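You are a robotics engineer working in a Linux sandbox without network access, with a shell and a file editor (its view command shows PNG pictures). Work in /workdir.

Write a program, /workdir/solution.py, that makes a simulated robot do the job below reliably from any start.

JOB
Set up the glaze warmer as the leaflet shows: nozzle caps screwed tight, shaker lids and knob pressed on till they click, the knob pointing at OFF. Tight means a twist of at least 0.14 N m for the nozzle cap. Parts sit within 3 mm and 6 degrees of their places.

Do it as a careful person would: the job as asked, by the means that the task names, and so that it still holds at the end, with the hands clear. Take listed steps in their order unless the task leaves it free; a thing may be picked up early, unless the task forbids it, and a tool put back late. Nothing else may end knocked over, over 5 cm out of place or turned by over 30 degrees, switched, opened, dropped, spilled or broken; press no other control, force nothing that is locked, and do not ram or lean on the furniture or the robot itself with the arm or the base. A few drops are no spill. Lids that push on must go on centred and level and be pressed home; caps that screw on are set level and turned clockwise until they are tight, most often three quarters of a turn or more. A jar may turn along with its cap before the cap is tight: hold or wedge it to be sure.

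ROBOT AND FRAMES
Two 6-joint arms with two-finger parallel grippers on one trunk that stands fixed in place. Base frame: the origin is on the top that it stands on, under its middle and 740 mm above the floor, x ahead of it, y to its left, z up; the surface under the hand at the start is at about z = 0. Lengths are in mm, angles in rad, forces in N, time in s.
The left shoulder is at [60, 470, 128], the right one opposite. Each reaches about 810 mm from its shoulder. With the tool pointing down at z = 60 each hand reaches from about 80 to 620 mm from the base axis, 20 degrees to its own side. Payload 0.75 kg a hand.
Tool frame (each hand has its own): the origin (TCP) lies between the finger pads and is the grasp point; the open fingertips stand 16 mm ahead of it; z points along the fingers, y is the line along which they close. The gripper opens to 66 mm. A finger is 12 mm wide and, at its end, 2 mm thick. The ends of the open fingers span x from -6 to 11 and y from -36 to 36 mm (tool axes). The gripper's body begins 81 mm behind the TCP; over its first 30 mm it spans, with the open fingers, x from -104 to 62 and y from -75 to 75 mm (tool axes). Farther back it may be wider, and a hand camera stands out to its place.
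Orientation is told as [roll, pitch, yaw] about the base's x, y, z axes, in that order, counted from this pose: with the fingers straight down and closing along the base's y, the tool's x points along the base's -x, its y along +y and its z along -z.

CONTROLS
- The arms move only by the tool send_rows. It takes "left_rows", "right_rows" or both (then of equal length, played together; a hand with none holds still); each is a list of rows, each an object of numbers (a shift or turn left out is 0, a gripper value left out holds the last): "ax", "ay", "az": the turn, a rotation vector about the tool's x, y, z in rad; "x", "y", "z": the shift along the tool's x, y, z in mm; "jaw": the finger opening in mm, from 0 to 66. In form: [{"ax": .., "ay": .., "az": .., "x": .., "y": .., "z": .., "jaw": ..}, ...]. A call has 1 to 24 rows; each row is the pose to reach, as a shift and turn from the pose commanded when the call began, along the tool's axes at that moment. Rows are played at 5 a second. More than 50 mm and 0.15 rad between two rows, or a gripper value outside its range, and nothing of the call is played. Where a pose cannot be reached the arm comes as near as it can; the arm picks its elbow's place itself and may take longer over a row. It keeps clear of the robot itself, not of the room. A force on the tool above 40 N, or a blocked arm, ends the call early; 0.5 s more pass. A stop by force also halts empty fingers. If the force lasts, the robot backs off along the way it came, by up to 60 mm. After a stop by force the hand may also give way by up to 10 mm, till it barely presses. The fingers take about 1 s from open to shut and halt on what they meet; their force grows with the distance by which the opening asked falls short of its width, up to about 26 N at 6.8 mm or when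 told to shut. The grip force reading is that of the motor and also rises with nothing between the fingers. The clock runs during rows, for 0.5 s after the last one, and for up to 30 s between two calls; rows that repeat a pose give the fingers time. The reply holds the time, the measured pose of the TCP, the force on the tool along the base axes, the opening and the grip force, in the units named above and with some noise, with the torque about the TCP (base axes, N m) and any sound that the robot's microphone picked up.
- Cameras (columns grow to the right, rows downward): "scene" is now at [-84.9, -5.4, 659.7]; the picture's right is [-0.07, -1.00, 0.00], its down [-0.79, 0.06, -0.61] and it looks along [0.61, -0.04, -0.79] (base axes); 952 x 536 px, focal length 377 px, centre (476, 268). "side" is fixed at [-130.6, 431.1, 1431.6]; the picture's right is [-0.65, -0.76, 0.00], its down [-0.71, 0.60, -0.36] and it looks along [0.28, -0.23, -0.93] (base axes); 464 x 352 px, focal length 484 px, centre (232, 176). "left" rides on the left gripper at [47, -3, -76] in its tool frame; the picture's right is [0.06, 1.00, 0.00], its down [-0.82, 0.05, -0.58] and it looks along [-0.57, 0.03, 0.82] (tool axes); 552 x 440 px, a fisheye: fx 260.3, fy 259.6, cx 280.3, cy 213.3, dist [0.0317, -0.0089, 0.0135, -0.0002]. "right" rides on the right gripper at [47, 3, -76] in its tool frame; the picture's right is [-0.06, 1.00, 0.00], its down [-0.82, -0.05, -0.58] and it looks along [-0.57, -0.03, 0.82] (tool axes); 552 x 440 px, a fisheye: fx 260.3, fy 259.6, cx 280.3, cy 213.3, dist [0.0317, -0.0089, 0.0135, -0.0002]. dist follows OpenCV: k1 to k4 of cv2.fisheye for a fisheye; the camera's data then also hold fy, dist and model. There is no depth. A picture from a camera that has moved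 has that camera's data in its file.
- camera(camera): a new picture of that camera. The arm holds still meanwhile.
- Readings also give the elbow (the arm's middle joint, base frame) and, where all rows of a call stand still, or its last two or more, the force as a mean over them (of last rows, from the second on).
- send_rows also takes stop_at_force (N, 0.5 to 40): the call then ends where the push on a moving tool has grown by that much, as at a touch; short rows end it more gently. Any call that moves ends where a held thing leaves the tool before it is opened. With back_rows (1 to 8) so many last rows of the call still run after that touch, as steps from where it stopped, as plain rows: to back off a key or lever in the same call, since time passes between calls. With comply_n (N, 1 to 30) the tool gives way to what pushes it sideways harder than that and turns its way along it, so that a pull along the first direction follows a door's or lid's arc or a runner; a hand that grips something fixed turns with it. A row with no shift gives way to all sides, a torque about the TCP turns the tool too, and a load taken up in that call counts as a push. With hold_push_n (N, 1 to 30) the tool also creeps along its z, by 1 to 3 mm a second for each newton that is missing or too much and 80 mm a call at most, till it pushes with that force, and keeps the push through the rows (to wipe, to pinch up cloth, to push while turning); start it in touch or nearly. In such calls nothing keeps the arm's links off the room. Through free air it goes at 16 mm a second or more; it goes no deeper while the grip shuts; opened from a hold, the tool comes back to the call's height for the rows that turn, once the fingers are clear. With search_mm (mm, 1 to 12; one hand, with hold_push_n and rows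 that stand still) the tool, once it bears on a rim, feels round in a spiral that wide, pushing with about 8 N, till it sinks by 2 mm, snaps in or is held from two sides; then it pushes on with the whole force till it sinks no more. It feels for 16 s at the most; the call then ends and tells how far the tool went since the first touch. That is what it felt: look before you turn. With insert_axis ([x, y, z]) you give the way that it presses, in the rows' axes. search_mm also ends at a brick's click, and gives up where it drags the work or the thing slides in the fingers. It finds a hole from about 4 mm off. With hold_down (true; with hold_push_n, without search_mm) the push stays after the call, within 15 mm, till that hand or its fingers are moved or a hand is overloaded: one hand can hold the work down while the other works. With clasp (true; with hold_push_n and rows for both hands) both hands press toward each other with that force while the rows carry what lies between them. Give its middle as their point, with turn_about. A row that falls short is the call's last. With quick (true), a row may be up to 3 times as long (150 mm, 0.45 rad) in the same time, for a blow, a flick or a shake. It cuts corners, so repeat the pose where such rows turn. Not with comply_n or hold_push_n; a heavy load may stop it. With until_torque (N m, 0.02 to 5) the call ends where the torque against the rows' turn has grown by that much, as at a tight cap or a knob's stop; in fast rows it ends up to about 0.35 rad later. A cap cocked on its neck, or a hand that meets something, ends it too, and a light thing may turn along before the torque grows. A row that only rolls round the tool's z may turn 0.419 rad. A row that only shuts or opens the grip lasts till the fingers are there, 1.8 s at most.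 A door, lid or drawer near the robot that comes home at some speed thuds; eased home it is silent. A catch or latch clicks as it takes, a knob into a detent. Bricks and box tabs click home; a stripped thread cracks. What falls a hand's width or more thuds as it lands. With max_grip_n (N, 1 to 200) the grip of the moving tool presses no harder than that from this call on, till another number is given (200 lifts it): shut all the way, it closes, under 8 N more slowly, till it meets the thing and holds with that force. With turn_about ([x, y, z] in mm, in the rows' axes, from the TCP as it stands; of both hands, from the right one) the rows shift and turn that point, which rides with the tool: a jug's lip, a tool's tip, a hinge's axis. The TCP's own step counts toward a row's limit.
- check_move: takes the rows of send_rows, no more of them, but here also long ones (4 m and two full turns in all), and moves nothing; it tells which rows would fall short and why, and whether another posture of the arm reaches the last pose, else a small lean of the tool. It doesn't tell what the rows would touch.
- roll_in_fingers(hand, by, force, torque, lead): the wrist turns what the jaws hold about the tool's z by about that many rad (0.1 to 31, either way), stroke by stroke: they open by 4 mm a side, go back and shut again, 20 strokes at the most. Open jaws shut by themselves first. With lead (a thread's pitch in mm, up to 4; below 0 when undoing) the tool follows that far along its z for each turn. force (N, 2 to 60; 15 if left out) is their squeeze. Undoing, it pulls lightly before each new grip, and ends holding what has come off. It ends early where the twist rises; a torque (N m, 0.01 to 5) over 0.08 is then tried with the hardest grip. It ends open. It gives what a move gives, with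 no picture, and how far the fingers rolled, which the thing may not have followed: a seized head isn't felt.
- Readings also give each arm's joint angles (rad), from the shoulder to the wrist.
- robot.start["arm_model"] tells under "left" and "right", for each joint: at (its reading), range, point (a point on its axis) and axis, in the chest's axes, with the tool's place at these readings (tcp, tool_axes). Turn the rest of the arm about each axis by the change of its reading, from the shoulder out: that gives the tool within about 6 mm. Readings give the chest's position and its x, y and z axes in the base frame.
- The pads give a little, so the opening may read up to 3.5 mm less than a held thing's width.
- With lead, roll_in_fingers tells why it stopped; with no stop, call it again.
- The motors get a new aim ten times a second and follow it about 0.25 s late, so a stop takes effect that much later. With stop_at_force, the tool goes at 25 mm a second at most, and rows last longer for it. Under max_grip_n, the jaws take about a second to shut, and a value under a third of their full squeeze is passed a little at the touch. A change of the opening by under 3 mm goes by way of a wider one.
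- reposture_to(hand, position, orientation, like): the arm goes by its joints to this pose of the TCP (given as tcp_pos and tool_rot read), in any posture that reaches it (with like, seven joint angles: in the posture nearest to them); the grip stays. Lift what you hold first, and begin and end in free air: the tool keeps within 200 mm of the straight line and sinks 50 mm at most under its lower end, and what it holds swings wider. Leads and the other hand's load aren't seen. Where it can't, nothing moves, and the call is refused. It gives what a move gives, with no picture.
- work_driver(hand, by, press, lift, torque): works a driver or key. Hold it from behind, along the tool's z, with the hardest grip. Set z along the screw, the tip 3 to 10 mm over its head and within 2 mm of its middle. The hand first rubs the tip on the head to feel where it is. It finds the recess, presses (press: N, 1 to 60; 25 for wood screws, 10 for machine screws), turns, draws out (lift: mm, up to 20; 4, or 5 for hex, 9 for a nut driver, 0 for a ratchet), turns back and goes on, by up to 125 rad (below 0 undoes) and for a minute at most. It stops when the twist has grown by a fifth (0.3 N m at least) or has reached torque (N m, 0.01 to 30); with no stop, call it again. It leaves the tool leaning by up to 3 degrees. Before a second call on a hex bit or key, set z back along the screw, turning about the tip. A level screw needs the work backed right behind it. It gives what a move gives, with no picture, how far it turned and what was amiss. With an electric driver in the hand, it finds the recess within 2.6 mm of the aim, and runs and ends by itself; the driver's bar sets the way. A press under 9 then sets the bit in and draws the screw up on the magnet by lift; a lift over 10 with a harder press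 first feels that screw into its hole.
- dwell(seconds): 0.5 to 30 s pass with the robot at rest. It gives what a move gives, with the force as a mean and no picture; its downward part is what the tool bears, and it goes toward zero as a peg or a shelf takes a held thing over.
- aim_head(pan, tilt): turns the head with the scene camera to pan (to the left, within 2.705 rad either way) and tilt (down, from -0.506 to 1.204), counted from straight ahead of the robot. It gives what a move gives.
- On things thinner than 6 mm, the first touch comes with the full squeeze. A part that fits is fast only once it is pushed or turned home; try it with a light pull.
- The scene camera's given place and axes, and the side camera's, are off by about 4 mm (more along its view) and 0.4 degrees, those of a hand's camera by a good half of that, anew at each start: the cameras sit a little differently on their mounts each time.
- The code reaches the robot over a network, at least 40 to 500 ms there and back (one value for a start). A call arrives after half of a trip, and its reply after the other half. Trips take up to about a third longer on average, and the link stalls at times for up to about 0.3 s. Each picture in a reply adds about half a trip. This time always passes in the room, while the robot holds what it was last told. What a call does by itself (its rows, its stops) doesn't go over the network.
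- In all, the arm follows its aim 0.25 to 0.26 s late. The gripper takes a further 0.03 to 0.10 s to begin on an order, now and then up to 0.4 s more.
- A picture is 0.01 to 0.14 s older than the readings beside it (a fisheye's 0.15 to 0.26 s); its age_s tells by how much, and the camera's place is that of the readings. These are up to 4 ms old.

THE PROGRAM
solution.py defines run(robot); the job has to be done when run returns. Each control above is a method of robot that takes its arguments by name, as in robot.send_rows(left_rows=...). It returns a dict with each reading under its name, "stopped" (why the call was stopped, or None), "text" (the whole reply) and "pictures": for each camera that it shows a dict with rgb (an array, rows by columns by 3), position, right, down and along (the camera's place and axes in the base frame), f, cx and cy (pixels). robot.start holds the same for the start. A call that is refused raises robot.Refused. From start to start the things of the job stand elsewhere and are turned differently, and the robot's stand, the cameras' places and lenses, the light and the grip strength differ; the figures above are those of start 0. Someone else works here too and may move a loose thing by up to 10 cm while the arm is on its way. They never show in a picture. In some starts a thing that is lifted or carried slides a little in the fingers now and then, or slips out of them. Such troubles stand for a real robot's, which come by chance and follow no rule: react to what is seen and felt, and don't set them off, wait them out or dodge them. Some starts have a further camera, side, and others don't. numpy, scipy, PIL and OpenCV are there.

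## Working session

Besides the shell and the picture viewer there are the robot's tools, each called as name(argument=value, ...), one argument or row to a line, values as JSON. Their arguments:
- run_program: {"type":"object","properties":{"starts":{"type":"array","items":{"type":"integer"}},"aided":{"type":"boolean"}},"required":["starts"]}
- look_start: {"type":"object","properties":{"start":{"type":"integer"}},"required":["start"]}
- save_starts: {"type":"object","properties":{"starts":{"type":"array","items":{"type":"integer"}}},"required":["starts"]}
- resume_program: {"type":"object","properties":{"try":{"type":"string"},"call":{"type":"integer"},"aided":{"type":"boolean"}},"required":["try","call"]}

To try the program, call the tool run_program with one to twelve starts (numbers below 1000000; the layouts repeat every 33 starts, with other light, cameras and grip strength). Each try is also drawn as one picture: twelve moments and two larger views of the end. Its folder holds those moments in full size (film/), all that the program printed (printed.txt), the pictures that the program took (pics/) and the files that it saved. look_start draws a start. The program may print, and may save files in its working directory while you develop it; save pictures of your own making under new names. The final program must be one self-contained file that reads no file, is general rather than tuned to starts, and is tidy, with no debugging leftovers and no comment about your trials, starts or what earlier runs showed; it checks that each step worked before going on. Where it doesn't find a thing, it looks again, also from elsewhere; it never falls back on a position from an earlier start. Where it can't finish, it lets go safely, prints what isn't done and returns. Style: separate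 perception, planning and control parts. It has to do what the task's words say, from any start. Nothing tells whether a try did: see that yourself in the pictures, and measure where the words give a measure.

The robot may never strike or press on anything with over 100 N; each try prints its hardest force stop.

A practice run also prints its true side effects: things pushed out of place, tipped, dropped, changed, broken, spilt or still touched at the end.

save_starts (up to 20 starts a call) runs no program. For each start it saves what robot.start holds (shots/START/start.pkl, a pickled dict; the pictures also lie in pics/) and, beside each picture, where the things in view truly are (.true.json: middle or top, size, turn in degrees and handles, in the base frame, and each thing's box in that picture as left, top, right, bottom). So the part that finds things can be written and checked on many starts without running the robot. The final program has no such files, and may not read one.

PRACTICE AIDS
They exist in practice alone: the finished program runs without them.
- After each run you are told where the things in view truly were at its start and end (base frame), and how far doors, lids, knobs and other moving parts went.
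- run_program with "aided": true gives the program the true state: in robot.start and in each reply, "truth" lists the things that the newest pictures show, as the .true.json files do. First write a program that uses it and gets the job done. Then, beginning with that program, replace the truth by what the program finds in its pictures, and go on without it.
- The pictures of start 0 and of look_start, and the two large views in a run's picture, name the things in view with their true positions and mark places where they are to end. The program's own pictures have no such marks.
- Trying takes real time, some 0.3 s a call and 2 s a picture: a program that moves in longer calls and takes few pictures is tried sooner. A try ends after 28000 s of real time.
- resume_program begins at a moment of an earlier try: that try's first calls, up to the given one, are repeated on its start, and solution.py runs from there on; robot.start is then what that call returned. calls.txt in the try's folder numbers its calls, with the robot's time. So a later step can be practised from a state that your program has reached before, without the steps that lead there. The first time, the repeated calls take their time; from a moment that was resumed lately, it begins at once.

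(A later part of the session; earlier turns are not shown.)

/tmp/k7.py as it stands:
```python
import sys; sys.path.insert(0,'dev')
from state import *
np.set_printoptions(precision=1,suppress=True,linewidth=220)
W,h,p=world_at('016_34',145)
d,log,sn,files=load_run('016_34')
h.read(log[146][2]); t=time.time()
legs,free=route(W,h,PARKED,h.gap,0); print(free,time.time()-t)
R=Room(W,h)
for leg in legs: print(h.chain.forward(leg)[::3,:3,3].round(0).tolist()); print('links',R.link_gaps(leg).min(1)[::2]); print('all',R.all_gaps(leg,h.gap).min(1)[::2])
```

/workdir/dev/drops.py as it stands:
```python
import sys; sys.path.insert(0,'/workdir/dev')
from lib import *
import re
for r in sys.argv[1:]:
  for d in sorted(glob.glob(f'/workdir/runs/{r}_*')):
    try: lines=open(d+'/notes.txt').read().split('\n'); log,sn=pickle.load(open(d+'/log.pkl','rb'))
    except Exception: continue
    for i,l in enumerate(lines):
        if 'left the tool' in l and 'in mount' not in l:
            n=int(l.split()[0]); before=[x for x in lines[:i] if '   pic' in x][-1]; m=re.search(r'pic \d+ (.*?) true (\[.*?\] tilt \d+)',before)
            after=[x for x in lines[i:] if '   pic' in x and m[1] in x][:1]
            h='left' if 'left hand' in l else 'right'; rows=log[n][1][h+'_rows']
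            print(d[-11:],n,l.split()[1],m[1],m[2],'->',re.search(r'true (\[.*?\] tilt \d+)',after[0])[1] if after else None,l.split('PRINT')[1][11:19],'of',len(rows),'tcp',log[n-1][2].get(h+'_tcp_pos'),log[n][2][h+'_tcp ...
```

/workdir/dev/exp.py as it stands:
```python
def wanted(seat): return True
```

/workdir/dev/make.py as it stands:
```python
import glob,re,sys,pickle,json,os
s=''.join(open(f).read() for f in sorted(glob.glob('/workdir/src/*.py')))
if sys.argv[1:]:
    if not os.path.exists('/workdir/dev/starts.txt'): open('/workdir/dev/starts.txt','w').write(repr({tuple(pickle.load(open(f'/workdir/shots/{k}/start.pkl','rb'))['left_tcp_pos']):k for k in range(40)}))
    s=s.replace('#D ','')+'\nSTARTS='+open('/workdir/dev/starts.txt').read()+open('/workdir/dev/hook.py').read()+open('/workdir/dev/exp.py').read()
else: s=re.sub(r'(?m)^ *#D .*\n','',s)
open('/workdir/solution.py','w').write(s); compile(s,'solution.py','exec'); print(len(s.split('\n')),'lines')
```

```bash
cd /workdir && cp /tmp/src_016/b_models.py src/b_models.py && python3 dev/drops.py 013 014 015 016 | cut -c1-200 | tail -50; OMP_NUM_THREADS=1 python3 /tmp/k7.py; (OMP_NUM_THREADS=1 timeout 480 python3 -u dev/mock.py 1 5 > /tmp/m1.txt 2>&1 & sleep 3; OMP_NUM_THREADS=1 timeout 480 python3 -u dev/mock.py 12 19 > /tmp/m2.txt 2>&1; wait; tail -n 8 /tmp/m1.txt /tmp/m2.txt | cut -c1-200)
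```

```text
013_start47 32 97 water insert [190.0 366.0  55.0] tilt 0 -> [167.0 375.0  55.0] tilt 0  row 9 ( of 18 tcp [432.0, 357.4, 94.6] [440.8, 265.0, 230.7] 
013_start60 125 257 strawberry bottle [-190.0  293.0   21.0] tilt 90 -> [-188.0  293.0   21.0] tilt 90  row 4 ( of 5 tcp None [91.9, 326.6, 32.0] 
013_start64 97 195 chocolate bottle [-35.0 216.0  71.0] tilt 0 -> [-37.0 217.0  71.0] tilt 0  row 8 ( of 17 tcp [292.1, 245.0, 105.5] [312.1, 215.3, 193.3] 
014_start67 357 720 yellow shaker [ -35.0 -291.0   42.0] tilt 0 -> [ -43.0 -277.0   42.0] tilt 0  row 9 ( of 21 tcp [294.1, -308.7, 58.9] [310.6, -278.8, 232.9] 
014_start76 77 191 thermometer [160.0 -68.0  22.0] tilt 77 -> [126.0 -73.0  51.0] tilt 180  row 11  of 14 tcp [356.0, -89.3, 40.2] [407.3, -148.0, 247.7] thud
014_start77 85 195 thermometer [  54.0 -465.0   10.0] tilt 77 -> [  74.0 -497.0   10.0] tilt 77  row 9 ( of 23 tcp [356.8, -518.5, 16.7] [363.7, -491.1, 204.9] 
014_start93 31 91 water insert [150.0 285.0  55.0] tilt 0 -> [ 76.0 263.0  64.0] tilt 7  row 10  of 13 tcp [388.9, 310.5, 92.3] [363.4, 140.9, 187.7] 
014_start93 203 443 strawberry bottle [-202.0  299.0   21.0] tilt 90 -> [-129.0  264.0   59.0] tilt 180  row 11  of 17 tcp [99.8, 333.4, 30.1] [174.0, 274.0, 197.1] 
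014_start93 304 698 pandan bottle [-89.0 246.0  71.0] tilt 0 -> [-91.0 247.0  71.0] tilt 0  row 8 ( of 20 tcp [185.9, 278.5, 105.8] [215.2, 229.3, 253.6] 
014_start94 479 869 heat knob [ 245.0 -241.0   11.0] tilt 121 -> [  -3.0 -215.0   23.0] tilt 0  row 17  of 17 tcp [229.1, -180.8, 368.9] [261.2, -143.5, 53.4] 
014_start97 352 763 yellow shaker [ -52.0 -377.0   42.0] tilt 0 -> [  44.0 -346.0   42.0] tilt 0  row 11  of 13 tcp [273.8, -345.8, 59.8] [358.3, -301.5, 349.4] thud
014_start97 365 790 yellow shaker [  44.0 -346.0   42.0] tilt 0 -> [  30.0 -331.0   42.0] tilt 0  row 11  of 22 tcp [368.7, -316.4, 59.2] [395.8, -233.0, 276.2] thud
015_start22 597 1068 yellow shaker [-154.0 -277.0   20.0] tilt 90 -> [-158.0 -277.0   20.0] tilt 90  row 8 ( of 13 tcp [164.8, -208.8, 23.8] [175.1, -146.5, 118.7] 
015_start32 767 1340 thermometer [ 42.0 -89.0 158.0] tilt 7 -> [-25.0 -67.0  86.0] tilt 156  row 6 ( of 12 tcp None [292.7, -66.0, 190.6] 
016_start58 31 84 water insert [150.0 285.0  55.0] tilt 0 -> [107.0 288.0  61.0] tilt 11  row 9 ( of 24 tcp [440.4, 261.1, 95.0] [440.3, 258.5, 226.0] 
016_start58 529 988 red shaker [-133.0 -207.0   30.0] tilt 0 -> [-134.0 -205.0   30.0] tilt 0  row 9 ( of 21 tcp [190.6, -223.4, 45.4] [202.5, -195.0, 103.4] 
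False 5.300112247467041
[[118.0, 292.0, 35.0], [123.0, 273.0, 53.0], [129.0, 255.0, 71.0], [135.0, 235.0, 89.0], [141.0, 217.0, 107.0]]
links [ 9.9  8.3  8.3  9.7 12.4 16.  20.6 26. ]
all [ 6.7 -1.9  1.7  9.7 12.4 16.  20.6 25. ]
[[145.0, 204.0, 119.0], [172.0, 210.0, 135.0], [197.0, 219.0, 152.0], [221.0, 231.0, 169.0], [244.0, 247.0, 186.0], [264.0, 265.0, 204.0], [282.0, 285.0, 222.0], [297.0, 307.0, 241.0], [308.0, 331.0, 260.0], [317.0, 356.0, 279.0], [321.0, 382.0, 298.0], [322.0, 407.0, 318.0], [320.0, 432.0, 337.0], [314.0, 455.0, 356.0]]
links [26.  22.2 18.8 15.9 13.5 11.8 10.6 10.2 10.4 11.5 13.4 16.  19.6 23.9 29.1 35.1 42.  49.6 57.9 67.  76.6]
all [25.  22.2 18.8 15.9 13.5 11.8 10.6 10.2 10.4 11.5 13.4 16.  19.6 23.9 25.  25.  25.  25.  25.  25.  25. ]
==> /tmp/m1.txt <==
912 PLAN blue shaker right [ 291.2 -281.2   32.0] cost 15.9 lean 20 20 [ 208.3 -395.0   19.9]
938 PLAN blue shaker right [110.0 240.0   0.0] cost 8.9 lean 45 45 [ 270.0 -260.0   31.9]
1002 PLAN shaker lid right [130.0   0.0   0.0] cost 10.8 lean 0 0 [ 337.8 -118.1   20.1]
1061 PLAN shaker lid right final cost 7.5 lean 30 30 [ 350.2 -189.2   20.1]
The glaze warmer is set up.
views [2, 2, 2, 1, 1, 2, 2, 2, 2, 2, 2, 2, 2, 2, 2, 2]
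sim 1178 calls 432 pics 192 cpu 82
peak MB 191

==> /tmp/m2.txt <==
185 PLAN strawberry bottle left [130.0 -80.0   0.0] cost 11.3 lean 45 45 [102.8 218.0  20.9]
847 PLAN red shaker right [110.0 160.0   0.0] cost 11.1 lean 33 60 [ 152.0 -291.0   19.9]
939 PLAN blue shaker right final cost 9.3 lean 15 15 [ 179.5 -424.4   30.2]
1056 PLAN heat knob right [ 249.0 -239.4   12.0] cost 10.0 lean 23 60 [ 536.7 -272.3   17.2]
The glaze warmer is set up.
views [2, 2, 1, 2, 2, 2, 2, 2, 2, 2, 2, 2, 2, 2, 2, 2]
sim 1142 calls 423 pics 191 cpu 59
peak MB 190
```

```bash
cd /workdir && cat src/a_geometry.py | head -60; cut -c1-170 src/b_colours.py; cat src/c_picture.py
```

```text
"""Sets up the glaze warmer as its leaflet shows.

Lengths are in mm, angles in rad.  A pose is a 4 x 4 matrix.  A twist is a turn (rotation vector)
about a pose's own origin followed by a shift, both along the axes of the outer frame.

The file has five parts: geometry, models of the things, perception, planning and control, and
the job that ties them together.
"""
import contextlib
import functools
import itertools
import re
from dataclasses import dataclass, field, replace

import cv2
import numpy as np
from scipy.linalg import block_diag
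from scipy.optimize import least_squares
from scipy.spatial import ConvexHull
from scipy.spatial.distance import cdist
from scipy.spatial.transform import Rotation

# ======================================================================================
# Geometry
# ======================================================================================

X, Y, Z = np.eye(3)
DEG = np.pi / 180


def turn(vector):
    """The rotation matrix of a rotation vector, or a stack of them."""
    vector = np.asarray(vector, float)
    return cv2.Rodrigues(vector)[0] if vector.ndim == 1 else Rotation.from_rotvec(vector).as_matrix()


def turn_vector(matrix):
    """The rotation vector of a rotation matrix."""
    sine = np.array([matrix[2, 1] - matrix[1, 2], matrix[0, 2] - matrix[2, 0], matrix[1, 0] - matrix[0, 1]]) / 2
    if np.trace(matrix) > 2.9999:
        return sine
    return cv2.Rodrigues(np.ascontiguousarray(matrix))[0].ravel()


def about(axis, angles):
    """Rotation matrices about a coordinate axis (0, 1 or 2)."""
    u, v = (axis + 1) % 3, (axis + 2) % 3
    result = np.zeros(np.shape(angles) + (3, 3))
    result[..., axis, axis] = 1
    result[..., u, u] = result[..., v, v] = np.cos(angles)
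    result[..., v, u] = np.sin(angles)
    result[..., u, v] = -result[..., v, u]
    return result


def pose(rotation=np.eye(3), position=(0, 0, 0)):
    result = np.zeros(np.broadcast_shapes(np.shape(rotation)[:-2], np.shape(position)[:-1]) + (4, 4))
    result[..., :3, :3], result[..., :3, 3], result[..., 3, 3] = rotation, position, 1
    return result



# ======================================================================================
# Models: colours, parts, warmer and robot
# ======================================================================================

TABLE, WOOD, CREAM, WHITE, STEEL, BLACK, BROWN, PINK, GREEN, RED, YELLOW, BLUE, PAN, UNKNOWN = range(14)
GROUND_TONES = np.array([(5.05, -0.125, 0.13), (4.92, 0.22, 0.345)])

# Each material is a mix of tones: material, share, three means and three deviations (see tones_of).
COLOURS = [
    (TABLE, 0.87, 5.10, -0.118, 0.124, 0.12, 0.014, 0.014),
    (TABLE, 0.13, 4.79, -0.126, 0.143, 0.17, 0.020, 0.017),
    (WOOD, 0.52, 5.00, 0.205, 0.334, 0.15, 0.017, 0.032),
    (WOOD, 0.35, 4.87, 0.234, 0.371, 0.15, 0.019, 0.027),
    (WOOD, 0.13, 4.59, 0.237, 0.349, 0.21, 0.020, 0.031),
    (CREAM, 0.45, 5.29, 0.035, 0.108, 0.19, 0.015, 0.025),
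    (CREAM, 0.38, 4.93, 0.054, 0.164, 0.21, 0.016, 0.026),
    (CREAM, 0.17, 4.78, 0.116, 0.226, 0.16, 0.021, 0.021),
    (WHITE, 0.45, 5.38, 0.019, 0.057, 0.12, 0.016, 0.021),
    (WHITE, 0.38, 5.13, 0.034, 0.092, 0.16, 0.018, 0.021),
    (WHITE, 0.17, 4.84, 0.069, 0.154, 0.17, 0.043, 0.032),
    (STEEL, 0.48, 5.00, 0.010, 0.048, 0.19, 0.012, 0.021),
    (STEEL, 0.26, 5.44, 0.004, 0.007, 0.15, 0.013, 0.021),
    (STEEL, 0.12, 4.89, 0.036, 0.086, 0.18, 0.021, 0.023),
    (STEEL, 0.09, 4.61, 0.215, 0.328, 0.17, 0.025, 0.042),
    (STEEL, 0.05, 4.77, 0.120, 0.174, 0.17, 0.030, 0.040),
    (STEEL, 0.10, 4.80, -0.030, 0.090, 0.22, 0.030, 0.030),
    (BLACK, 0.54, 4.03, -0.008, 0.006, 0.21, 0.017, 0.028),
    (BLACK, 0.40, 4.63, 0.004, 0.002, 0.37, 0.014, 0.018),
    (BLACK, 0.07, 3.90, 0.080, 0.129, 0.38, 0.036, 0.064),
    (BROWN, 0.53, 3.86, 0.379, 0.448, 0.19, 0.034, 0.032),
    (BROWN, 0.26, 4.09, 0.182, 0.201, 0.22, 0.087, 0.053),
    (BROWN, 0.21, 4.18, 0.300, 0.412, 0.25, 0.025, 0.037),
    (PINK, 0.46, 4.89, 0.540, -0.096, 0.14, 0.070, 0.027),
    (PINK, 0.28, 4.77, 0.345, 0.039, 0.24, 0.110, 0.053),
    (PINK, 0.26, 4.67, 0.592, 0.004, 0.15, 0.039, 0.052),
    (GREEN, 0.46, 4.62, -0.264, 0.438, 0.17, 0.049, 0.096),
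    (GREEN, 0.37, 4.53, -0.388, 0.685, 0.16, 0.027, 0.084),
    (GREEN, 0.16, 4.45, -0.216, 0.785, 0.14, 0.084, 0.083),
    (RED, 0.39, 4.24, 0.736, 0.139, 0.18, 0.142, 0.029),
    (RED, 0.33, 4.17, 0.656, 0.351, 0.17, 0.093, 0.035),
    (RED, 0.28, 4.67, 0.677, 0.072, 0.16, 0.086, 0.019),
    (YELLOW, 0.51, 4.80, 0.167, 0.797, 0.18, 0.024, 0.129),
    (YELLOW, 0.49, 4.39, 0.228, 0.858, 0.17, 0.038, 0.138),
    (BLUE, 0.36, 4.56, -0.331, -0.248, 0.33, 0.039, 0.025),
    (BLUE, 0.35, 4.54, -0.442, -0.300, 0.22, 0.043, 0.023),
    (BLUE, 0.28, 4.33, -0.223, -0.146, 0.26, 0.062, 0.058),
    (PAN, 0.45, 4.49, 0.023, 0.056, 0.24, 0.023, 0.025),
    (PAN, 0.23, 4.60, -0.006, 0.118, 0.15, 0.068, 0.030),
    (PAN, 0.13, 4.41, 0.212, 0.313, 0.19, 0.020, 0.035),
    (PAN, 0.12, 4.47, 0.136, 0.206, 0.17, 0.031, 0.036),
    (PAN, 0.08, 5.20, 0.009, 0.010, 0.36, 0.013, 0.026),
]

# ======================================================================================
# Perception: pictures, and fitting poses to their edges
# ======================================================================================

def sample(image, pixels):
    """The image's values at pixel positions of shape (n, m, 2), interpolated."""
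    return cv2.remap(image, pixels.astype(np.float32), None, cv2.INTER_LINEAR, borderMode=cv2.BORDER_REPLICATE)


def nearest(image, pixels):
    """The image's values at the pixels nearest to these positions."""
    return image[np.clip(pixels[..., 1] + 0.5, 0, image.shape[0] - 1).astype(np.int32),
                 np.clip(pixels[..., 0] + 0.5, 0, image.shape[1] - 1).astype(np.int32)]


def disc(radius):
    return cv2.getStructuringElement(cv2.MORPH_ELLIPSE, (2 * int(radius) + 1,) * 2)


def tones_of(rgb):
    """Log brightness and two log colour ratios, freed of the camera's exposure and colour cast by
    means of the table top and the board."""
    logs = np.log(cv2.GaussianBlur(rgb.astype(np.float32), (0, 0), 0.55) + 12)
    tones = np.dstack([logs.mean(2), logs[..., 0] - logs[..., 1], logs[..., 1] - logs[..., 2]])
    offsets = np.vstack([tones[::4, ::4].reshape(-1, 3) - known for known in GROUND_TONES])
    offsets = offsets[abs(offsets[:, 0]) < 0.7]
    cast_ = np.zeros(3)
    for width in (0.04, 0.04, 0.03, 0.03, 0.025, 0.025, 0.025):
        weights = np.exp(-0.5 * (length(offsets[:, 1:] - cast_[1:]) / width) ** 2)
        cast_ = weights @ offsets / (weights.sum() + 20)
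    return tones - cast_.astype(np.float32)


class Palette:
    """How likely each colour is for each material, tabulated over a grid of tones."""
    LOW, CELL, COUNT = np.array([2.6, -0.9, -0.7]), np.array([0.1, 0.02, 0.025]), (36, 105, 92)

    def __init__(self):
        tones = (self.LOW + self.CELL * lattice(*map(range, self.COUNT))).astype(np.float32)
        density = np.full((len(tones), UNKNOWN + 1), 0.1, np.float32)
        for material, share, *numbers in COLOURS:
            mean, deviation = np.float32(numbers[:3]), np.float32(numbers[3:])
            distance = (((tones - mean) / deviation) ** 2).sum(1)
            density[:, material] += share / (15 * deviation.prod()) * (1 + distance / 8) ** -5.5
        density[:, UNKNOWN] = density.max(1)
        self.log = np.log(density)
        self.plausible = np.minimum(1, 3 * np.sqrt(density / density[:, UNKNOWN:]))

    def index(self, tones):
        cells = np.clip(np.rint((tones - self.LOW) / self.CELL), 0, np.array(self.COUNT) - 1).astype(np.int32)
        return np.ravel_multi_index(tuple(cells.transpose(2, 0, 1)), self.COUNT).astype(np.int32)


PALETTE = Palette()
CAMERA_DOUBT = spread(0.5 * DEG, 5)


def camera_pose(data):
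    u, _, v = np.linalg.svd(np.array([data["right"], data["down"], data["along"]]).T)
    return pose(u @ v, data["position"])


class Picture:
    """One camera picture with its lens and the camera's pose (x right, y down, z along the view)."""

    def __init__(self, data):
        self.rgb = np.asarray(data["rgb"])
        self.size = np.array(self.rgb.shape[1::-1])
        self.focal = np.float32([data["f"], data.get("fy", data["f"])])
        self.lens = np.float32(data["dist"]) if data.get("model") == "fisheye" else None
        self.middle = np.float32([data["cx"], data["cy"]]) - (0.5 if self.lens is None else 0)
        self.pose = camera_pose(data)
        self.doubt = CAMERA_DOUBT
        self.valid = np.ones(self.rgb.shape[:2], bool)
        if self.lens is not None:
            rows, columns = np.indices(self.valid.shape)
            self.valid = np.hypot(columns - self.middle[0], rows - self.middle[1]) < FISHEYE_CIRCLE
        self.colours = PALETTE.index(tones_of(self.rgb))
        red, green, blue = self.rgb.astype(np.float32).transpose(2, 0, 1)
        self.contrast = np.dstack([(red + green + blue) / 3 + 30, 2 * (red - green), 1.5 * ((red + green) / 2 - blue)])

    @property
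    def eye(self):
        return self.pose[:3, 3]

    def _bend(self, angle):
        square = angle * angle
        k1, k2, k3, k4 = self.lens
        return angle * (1 + square * (k1 + square * (k2 + square * (k3 + square * k4))))

    def project(self, points):
        return self.image_of((points - self.eye) @ self.pose[:3, :3])

    def image_of(self, local):
        if self.lens is None:
            scale = 1 / np.maximum(local[..., 2], 1e-3)
        else:
            radius = np.maximum(np.hypot(local[..., 0], local[..., 1]), 1e-9)
            scale = self._bend(np.arctan2(radius, local[..., 2])) / radius
        return local[..., :2] * scale[..., None] * self.focal + self.middle

    def rays(self, pixels):
        flat = (pixels - self.middle) / self.focal
        radius = np.maximum(length(flat), 1e-9)
        if self.lens is None:
            angle = np.arctan(radius)
        else:
            angle = target = np.minimum(radius, 1.6)
            for _ in range(7):
                angle = angle * target / self._bend(angle)
        local = np.concatenate([flat * (np.sin(angle) / radius)[..., None], np.cos(angle)[..., None]], axis=-1)
        return local @ self.pose[:3, :3].T

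    def shows(self, pixels):
        """Whether these pixels lie in the usable part of the picture."""
        index = np.clip(np.rint(pixels), 0, self.size - 1).astype(int)
        return np.all((pixels > 2) & (pixels < self.size - 3), axis=-1) & self.valid[index[..., 1], index[..., 0]]

    def scale_at(self, point):
        """Pixels per mm at a point."""
        offset = point - self.eye
        return self.focal[0] / max(length(offset) if self.lens is not None else offset @ self.pose[:3, 2], 1)


class Contour:
    """The lines that a body draws in a picture, and the picture's edges beside them."""
    STEP = 0.5

    def __init__(self, picture, body, others=(), limit=260):
        self.picture, self.body = picture, body
        points, spans = body.outline(picture.eye)
        pixels = picture.project(points)
        extent = length(picture.project(points + 0.1 * spans) - pixels) * 10
        keep = np.flatnonzero(picture.shows(pixels) & (extent > 0.05))
        total = extent[keep].sum()
        if len(keep) > limit:
            keep = keep[np.unique(np.searchsorted(np.cumsum(extent[keep]), (np.arange(limit) + 0.5) * total / limit))]
            extent = np.maximum(extent, total / limit)
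        sight = points[keep] - picture.eye
        depth, _ = cast([body] + [other for other in others if other is not body], picture.eye, unit(sight))
        keep = keep[depth > length(sight) - 1.5]
        self.points = carry(inverse(body.pose), points[keep])
        self.tangents = unit(spans[keep]) @ body.pose[:3, :3]
        self.extent = extent[keep]
        self.pixels, self.normals = self.trace()
        beside = self.pixels[:, None] + np.array([[-1.0], [1.0]]) * self.normals[:, None]
        self.materials = cast([body], picture.eye, picture.rays(beside.reshape(-1, 2)))[1].reshape(-1, 2)

    def __len__(self):
        return len(self.points)

    def trace(self):
        """Pixel positions and unit normals of the contour's pieces at the present poses."""
        pixels = self.picture.project(carry(self.body.pose, self.points))
        along = unit(self.picture.project(carry(self.body.pose, self.points + 0.1 * self.tangents)) - pixels)
        return pixels, along[:, ::-1] * [1, -1]

    def scan(self, reach):
        """Finds the edges within `reach` pixels across each piece: their offsets and strengths (0 to 1)."""
        self.pixels, self.normals = self.trace()
        steps = np.arange(-reach - 1.5, reach + 1.6, self.STEP)
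        across = self.pixels[:, None] + steps[:, None] * self.normals[:, None]
        along = (self.normals[:, ::-1] * [1, -1])[:, None]
        values = sum(sample(self.picture.contrast, across + shift * along) for shift in (-1.2, 0, 1.2)) / 3
        slope = length(values[:, 4:] + values[:, 3:-1] - values[:, 1:-3] - values[:, :-4]) / 3
        before, here, after = slope[:, :-2], slope[:, 1:-1], slope[:, 2:]
        peak = (here > before) & (here >= after) & self.picture.shows(across[:, 3:-3])
        self.offsets = steps[3:-3] + peak * self.STEP * (after - before) / np.maximum(4 * here - 2 * (before + after), 1e-6)
        self.strengths = peak * here ** 2 / (here ** 2 + (EDGE_SLOPE * values[:, 3:-3, 0]) ** 2)
        colours = nearest(self.picture.colours, across)
        # Close to a camera things lie in the gripper's shade, so their colours tell less.
        leeway = np.clip(130 / length(carry(self.body.pose, self.points) - self.picture.eye) - 0.5, 0.1, 0.7)[:, None]
        for side, beside in enumerate((colours[:, :-6], colours[:, 6:])):
            own, other = self.materials[:, side, None], self.materials[:, 1 - side, None]
            self.strengths *= np.where(own >= 0, leeway + (1 - leeway) * PALETTE.plausible[beside, own],
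                                       1 - 0.3 * PALETTE.plausible[beside, other])

    def match(self, blur):
        """For each piece, the way to its likeliest edge (pixels), the weight of that match, and how
        the piece moves across the picture per mm."""
        points, moved, rates = displacement(self)
        gaps = self.offsets - moved[:, None]
        odds = self.strengths ** 2 * np.exp(-0.5 * (gaps / blur) ** 2)
        total = odds.sum(1) + 1e-9
        return points, (odds * gaps).sum(1) / total, total / (total + 0.1), rates

    def support(self, blur=1.2):
        """The share of the contour that lies on edges of the picture.  Creases may well be invisible."""
        if not len(self):
            return 0.0
        self.scan(2.5)
        found = (np.minimum(1.5 * self.strengths, 1) * np.exp(-0.5 * (self.offsets / blur) ** 2)).max(1)
        return float(np.average(found, weights=self.extent * np.where(np.equal(*self.materials.T), 0.15 + 0.5 * found, 1)))


class Holes:
    """The dark holes in a lid's top as they show in a picture; they are matched like a contour."""
    GRID = lattice(np.arange(-20, 20, 0.25), np.arange(-20, 20, 0.25), [LID_TOP]).reshape(160, 160, 3)

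    def __init__(self, picture, body):
        self.picture, self.body, self.points = picture, body, np.zeros((0, 3))
        pixels = picture.project(carry(body.pose, self.GRID))
        grey = sample(picture.contrast, pixels)[..., 0]
        shade = cv2.GaussianBlur(grey, (0, 0), 2.5) / cv2.GaussianBlur(grey, (0, 0), 6)
        ringed = cv2.erode(cv2.GaussianBlur(grey, (0, 0), 2), disc(9) - np.pad(disc(7), 2)) > 1.03 * grey
        spots = self.GRID[(shade == cv2.erode(shade, disc(8))) & (shade < 0.96) & ringed & picture.shows(pixels)]
        if len(spots) < 12:
            return
        offsets = (spots - spots[:, None]) @ [1, 1j, 0]
        radii = np.minimum(np.rint(abs(offsets) / HOLE_PITCH), 2) * HOLE_PITCH
        phases = np.angle((radii * np.exp(12j * np.angle(offsets))).sum(1, keepdims=True)) / 12
        ideal = radii * np.exp(1j * (np.angle(offsets) - wrapped(np.angle(offsets) - phases, np.pi / 6)))
        closeness = np.maximum(1.8 - abs(ideal - offsets), 0)
        middle = closeness.sum(1).argmax()
        found = closeness[middle] > 0
        if found.sum() >= 14:
            self.points = np.repeat([(hole.real, hole.imag, LID_TOP) for hole in ideal[middle, found]], 2, axis=0)
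            self.pixels = np.repeat(picture.project(carry(body.pose, spots[found])), 2, axis=0)
            self.normals, self.extent = np.tile(np.eye(2), (found.sum(), 1)), np.full(len(self.points), np.inf)

    def __len__(self):
        return len(self.points)

    def match(self, blur):
        points, moved, rates = displacement(self)
        return points, -moved, 3 / (1 + (moved / (2 * blur)) ** 2), rates


def displacement(contour):
    """Where a contour's points are now, how far they have moved across it in the picture since it was
    scanned, and how far they move per mm."""
    points = carry(contour.body.pose, contour.points)
    pixels = contour.picture.project(points[:, None] + np.r_[[[0, 0, 0]], 0.05 * np.eye(3)])
    moved = np.einsum("nij,nj->ni", pixels - contour.pixels[:, None], contour.normals)
    return points, moved[:, 0], (moved[:, 1:] - moved[:, :1]) / 0.05


def fit(pairs, free, scenery, blurs, ties=(), means=None):
    """Moves the `free` pictures and bodies so that the contours of the (picture, body) `pairs` come to
    lie on edges.  Their poses (or `means`) and doubts are the prior and are replaced by the result.
    `blurs` are the match widths in pixels, coarse to fine.  A tie is (body, function) where the function gives
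    the gradient and the value, in standard deviations, of a quantity that should be zero."""
    slots = {id(item): slice(6 * k, 6 * k + 6) for k, item in enumerate(free)}
    priors = [(item, (means or {}).get(item, item.pose), np.linalg.inv(item.doubt)) for item in free]
    for blur in blurs:
        contours = [Contour(picture, body, scenery, 700 if len(body.solids) > 5 else 220) for picture, body in pairs]
        contours = [contour for contour in contours if len(contour) > 3]
        for contour in contours:
            contour.scan(np.ceil(2.5 * blur + 1))
        contours += filter(len, (Holes(picture, body) for picture, body in pairs
                                 if body.solids is LID.solids and picture.scale_at(body.pose[:3, 3]) > 1.3))
        for _ in range(4):
            matrix, pull = np.zeros((6 * len(free),) * 2), np.zeros(6 * len(free))
            for item, mean, information in priors:
                slot = slots[id(item)]
                matrix[slot, slot] += information
                pull[slot] -= information @ twist_between(mean, item.pose)
            for item, function in ties:
                gradient, value = function(item)
                slot = slots[id(item)]
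                matrix[slot, slot] += np.outer(gradient, gradient)
                pull[slot] -= gradient * value
            for contour in contours:
                points, gaps, weights, rates = contour.match(blur)
                rows = np.zeros((len(points), len(pull)))
                for item, sign in ((contour.body, 1), (contour.picture, -1)):
                    if id(item) in slots:
                        rows[:, slots[id(item)]] = sign * np.c_[cross(points - item.pose[:3, 3], rates), rates]
                weights = weights * np.minimum(contour.extent / 8, 1) / (0.3 + 0.25 * blur) ** 2
                matrix += rows.T @ (rows * weights[:, None])
                pull += rows.T @ (gaps * weights)
            step = np.linalg.solve(matrix, pull)
            for item in free:
                item.pose = twisted(item.pose, step[slots[id(item)]])
    covariance = np.linalg.inv(matrix)
    for item in free:
        item.doubt = covariance[slots[id(item)], slots[id(item)]]
```

```bash
cd /workdir && python3 dev/make.py dev && rm -rf /tmp/src_017 && cp -r src /tmp/src_017 && ls runs | sed 's/_start/ /' | awk '$1>=12{printf "%s:%s(%d) ",$1,$2,$2%33}'; echo; ls runs | sed 's/.*_start//' | sort -nu | tr '\n' ' '; df -h /workdir | tail -1
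```

```text
2898 lines
012:10(10) 012:11(11) 012:14(14) 012:17(17) 012:18(18) 012:25(25) 012:26(26) 012:29(29) 013:35(2) 013:36(3) 013:44(11) 013:47(14) 013:49(16) 013:50(17) 013:51(18) 013:59(26) 013:60(27) 013:61(28) 013:62(29) 013:64(31) 014:66(0) 014:67(1) 014:70(4) 014:72(6) 014:73(7) 014:74(8) 014:76(10) 014:77(11) 014:84(18) 014:93(27) 014:94(28) 014:97(31) 015:12(12) 015:13(13) 015:19(19) 015:20(20) 015:21(21) 015:22(22) 015:24(24) 015:25(25) 015:30(30) 015:32(32) 015:40(7) 015:43(10) 016:19(19) 016:33(0) 016:34(1) 016:37(4) 016:38(5) 016:39(6) 016:41(8) 016:42(9) 016:48(15) 016:57(24) 016:58(25) 016:65(32) 
0 1 2 3 4 5 6 7 8 9 10 11 12 13 14 15 16 17 18 19 20 21 22 23 24 25 26 27 28 29 30 31 32 33 34 35 36 37 38 39 40 41 42 43 44 47 48 49 50 51 57 58 59 60 61 62 64 65 66 67 70 72 73 74 76 77 84 93 94 97 /dev/vda        252G  6.4G   75G   8% /
```

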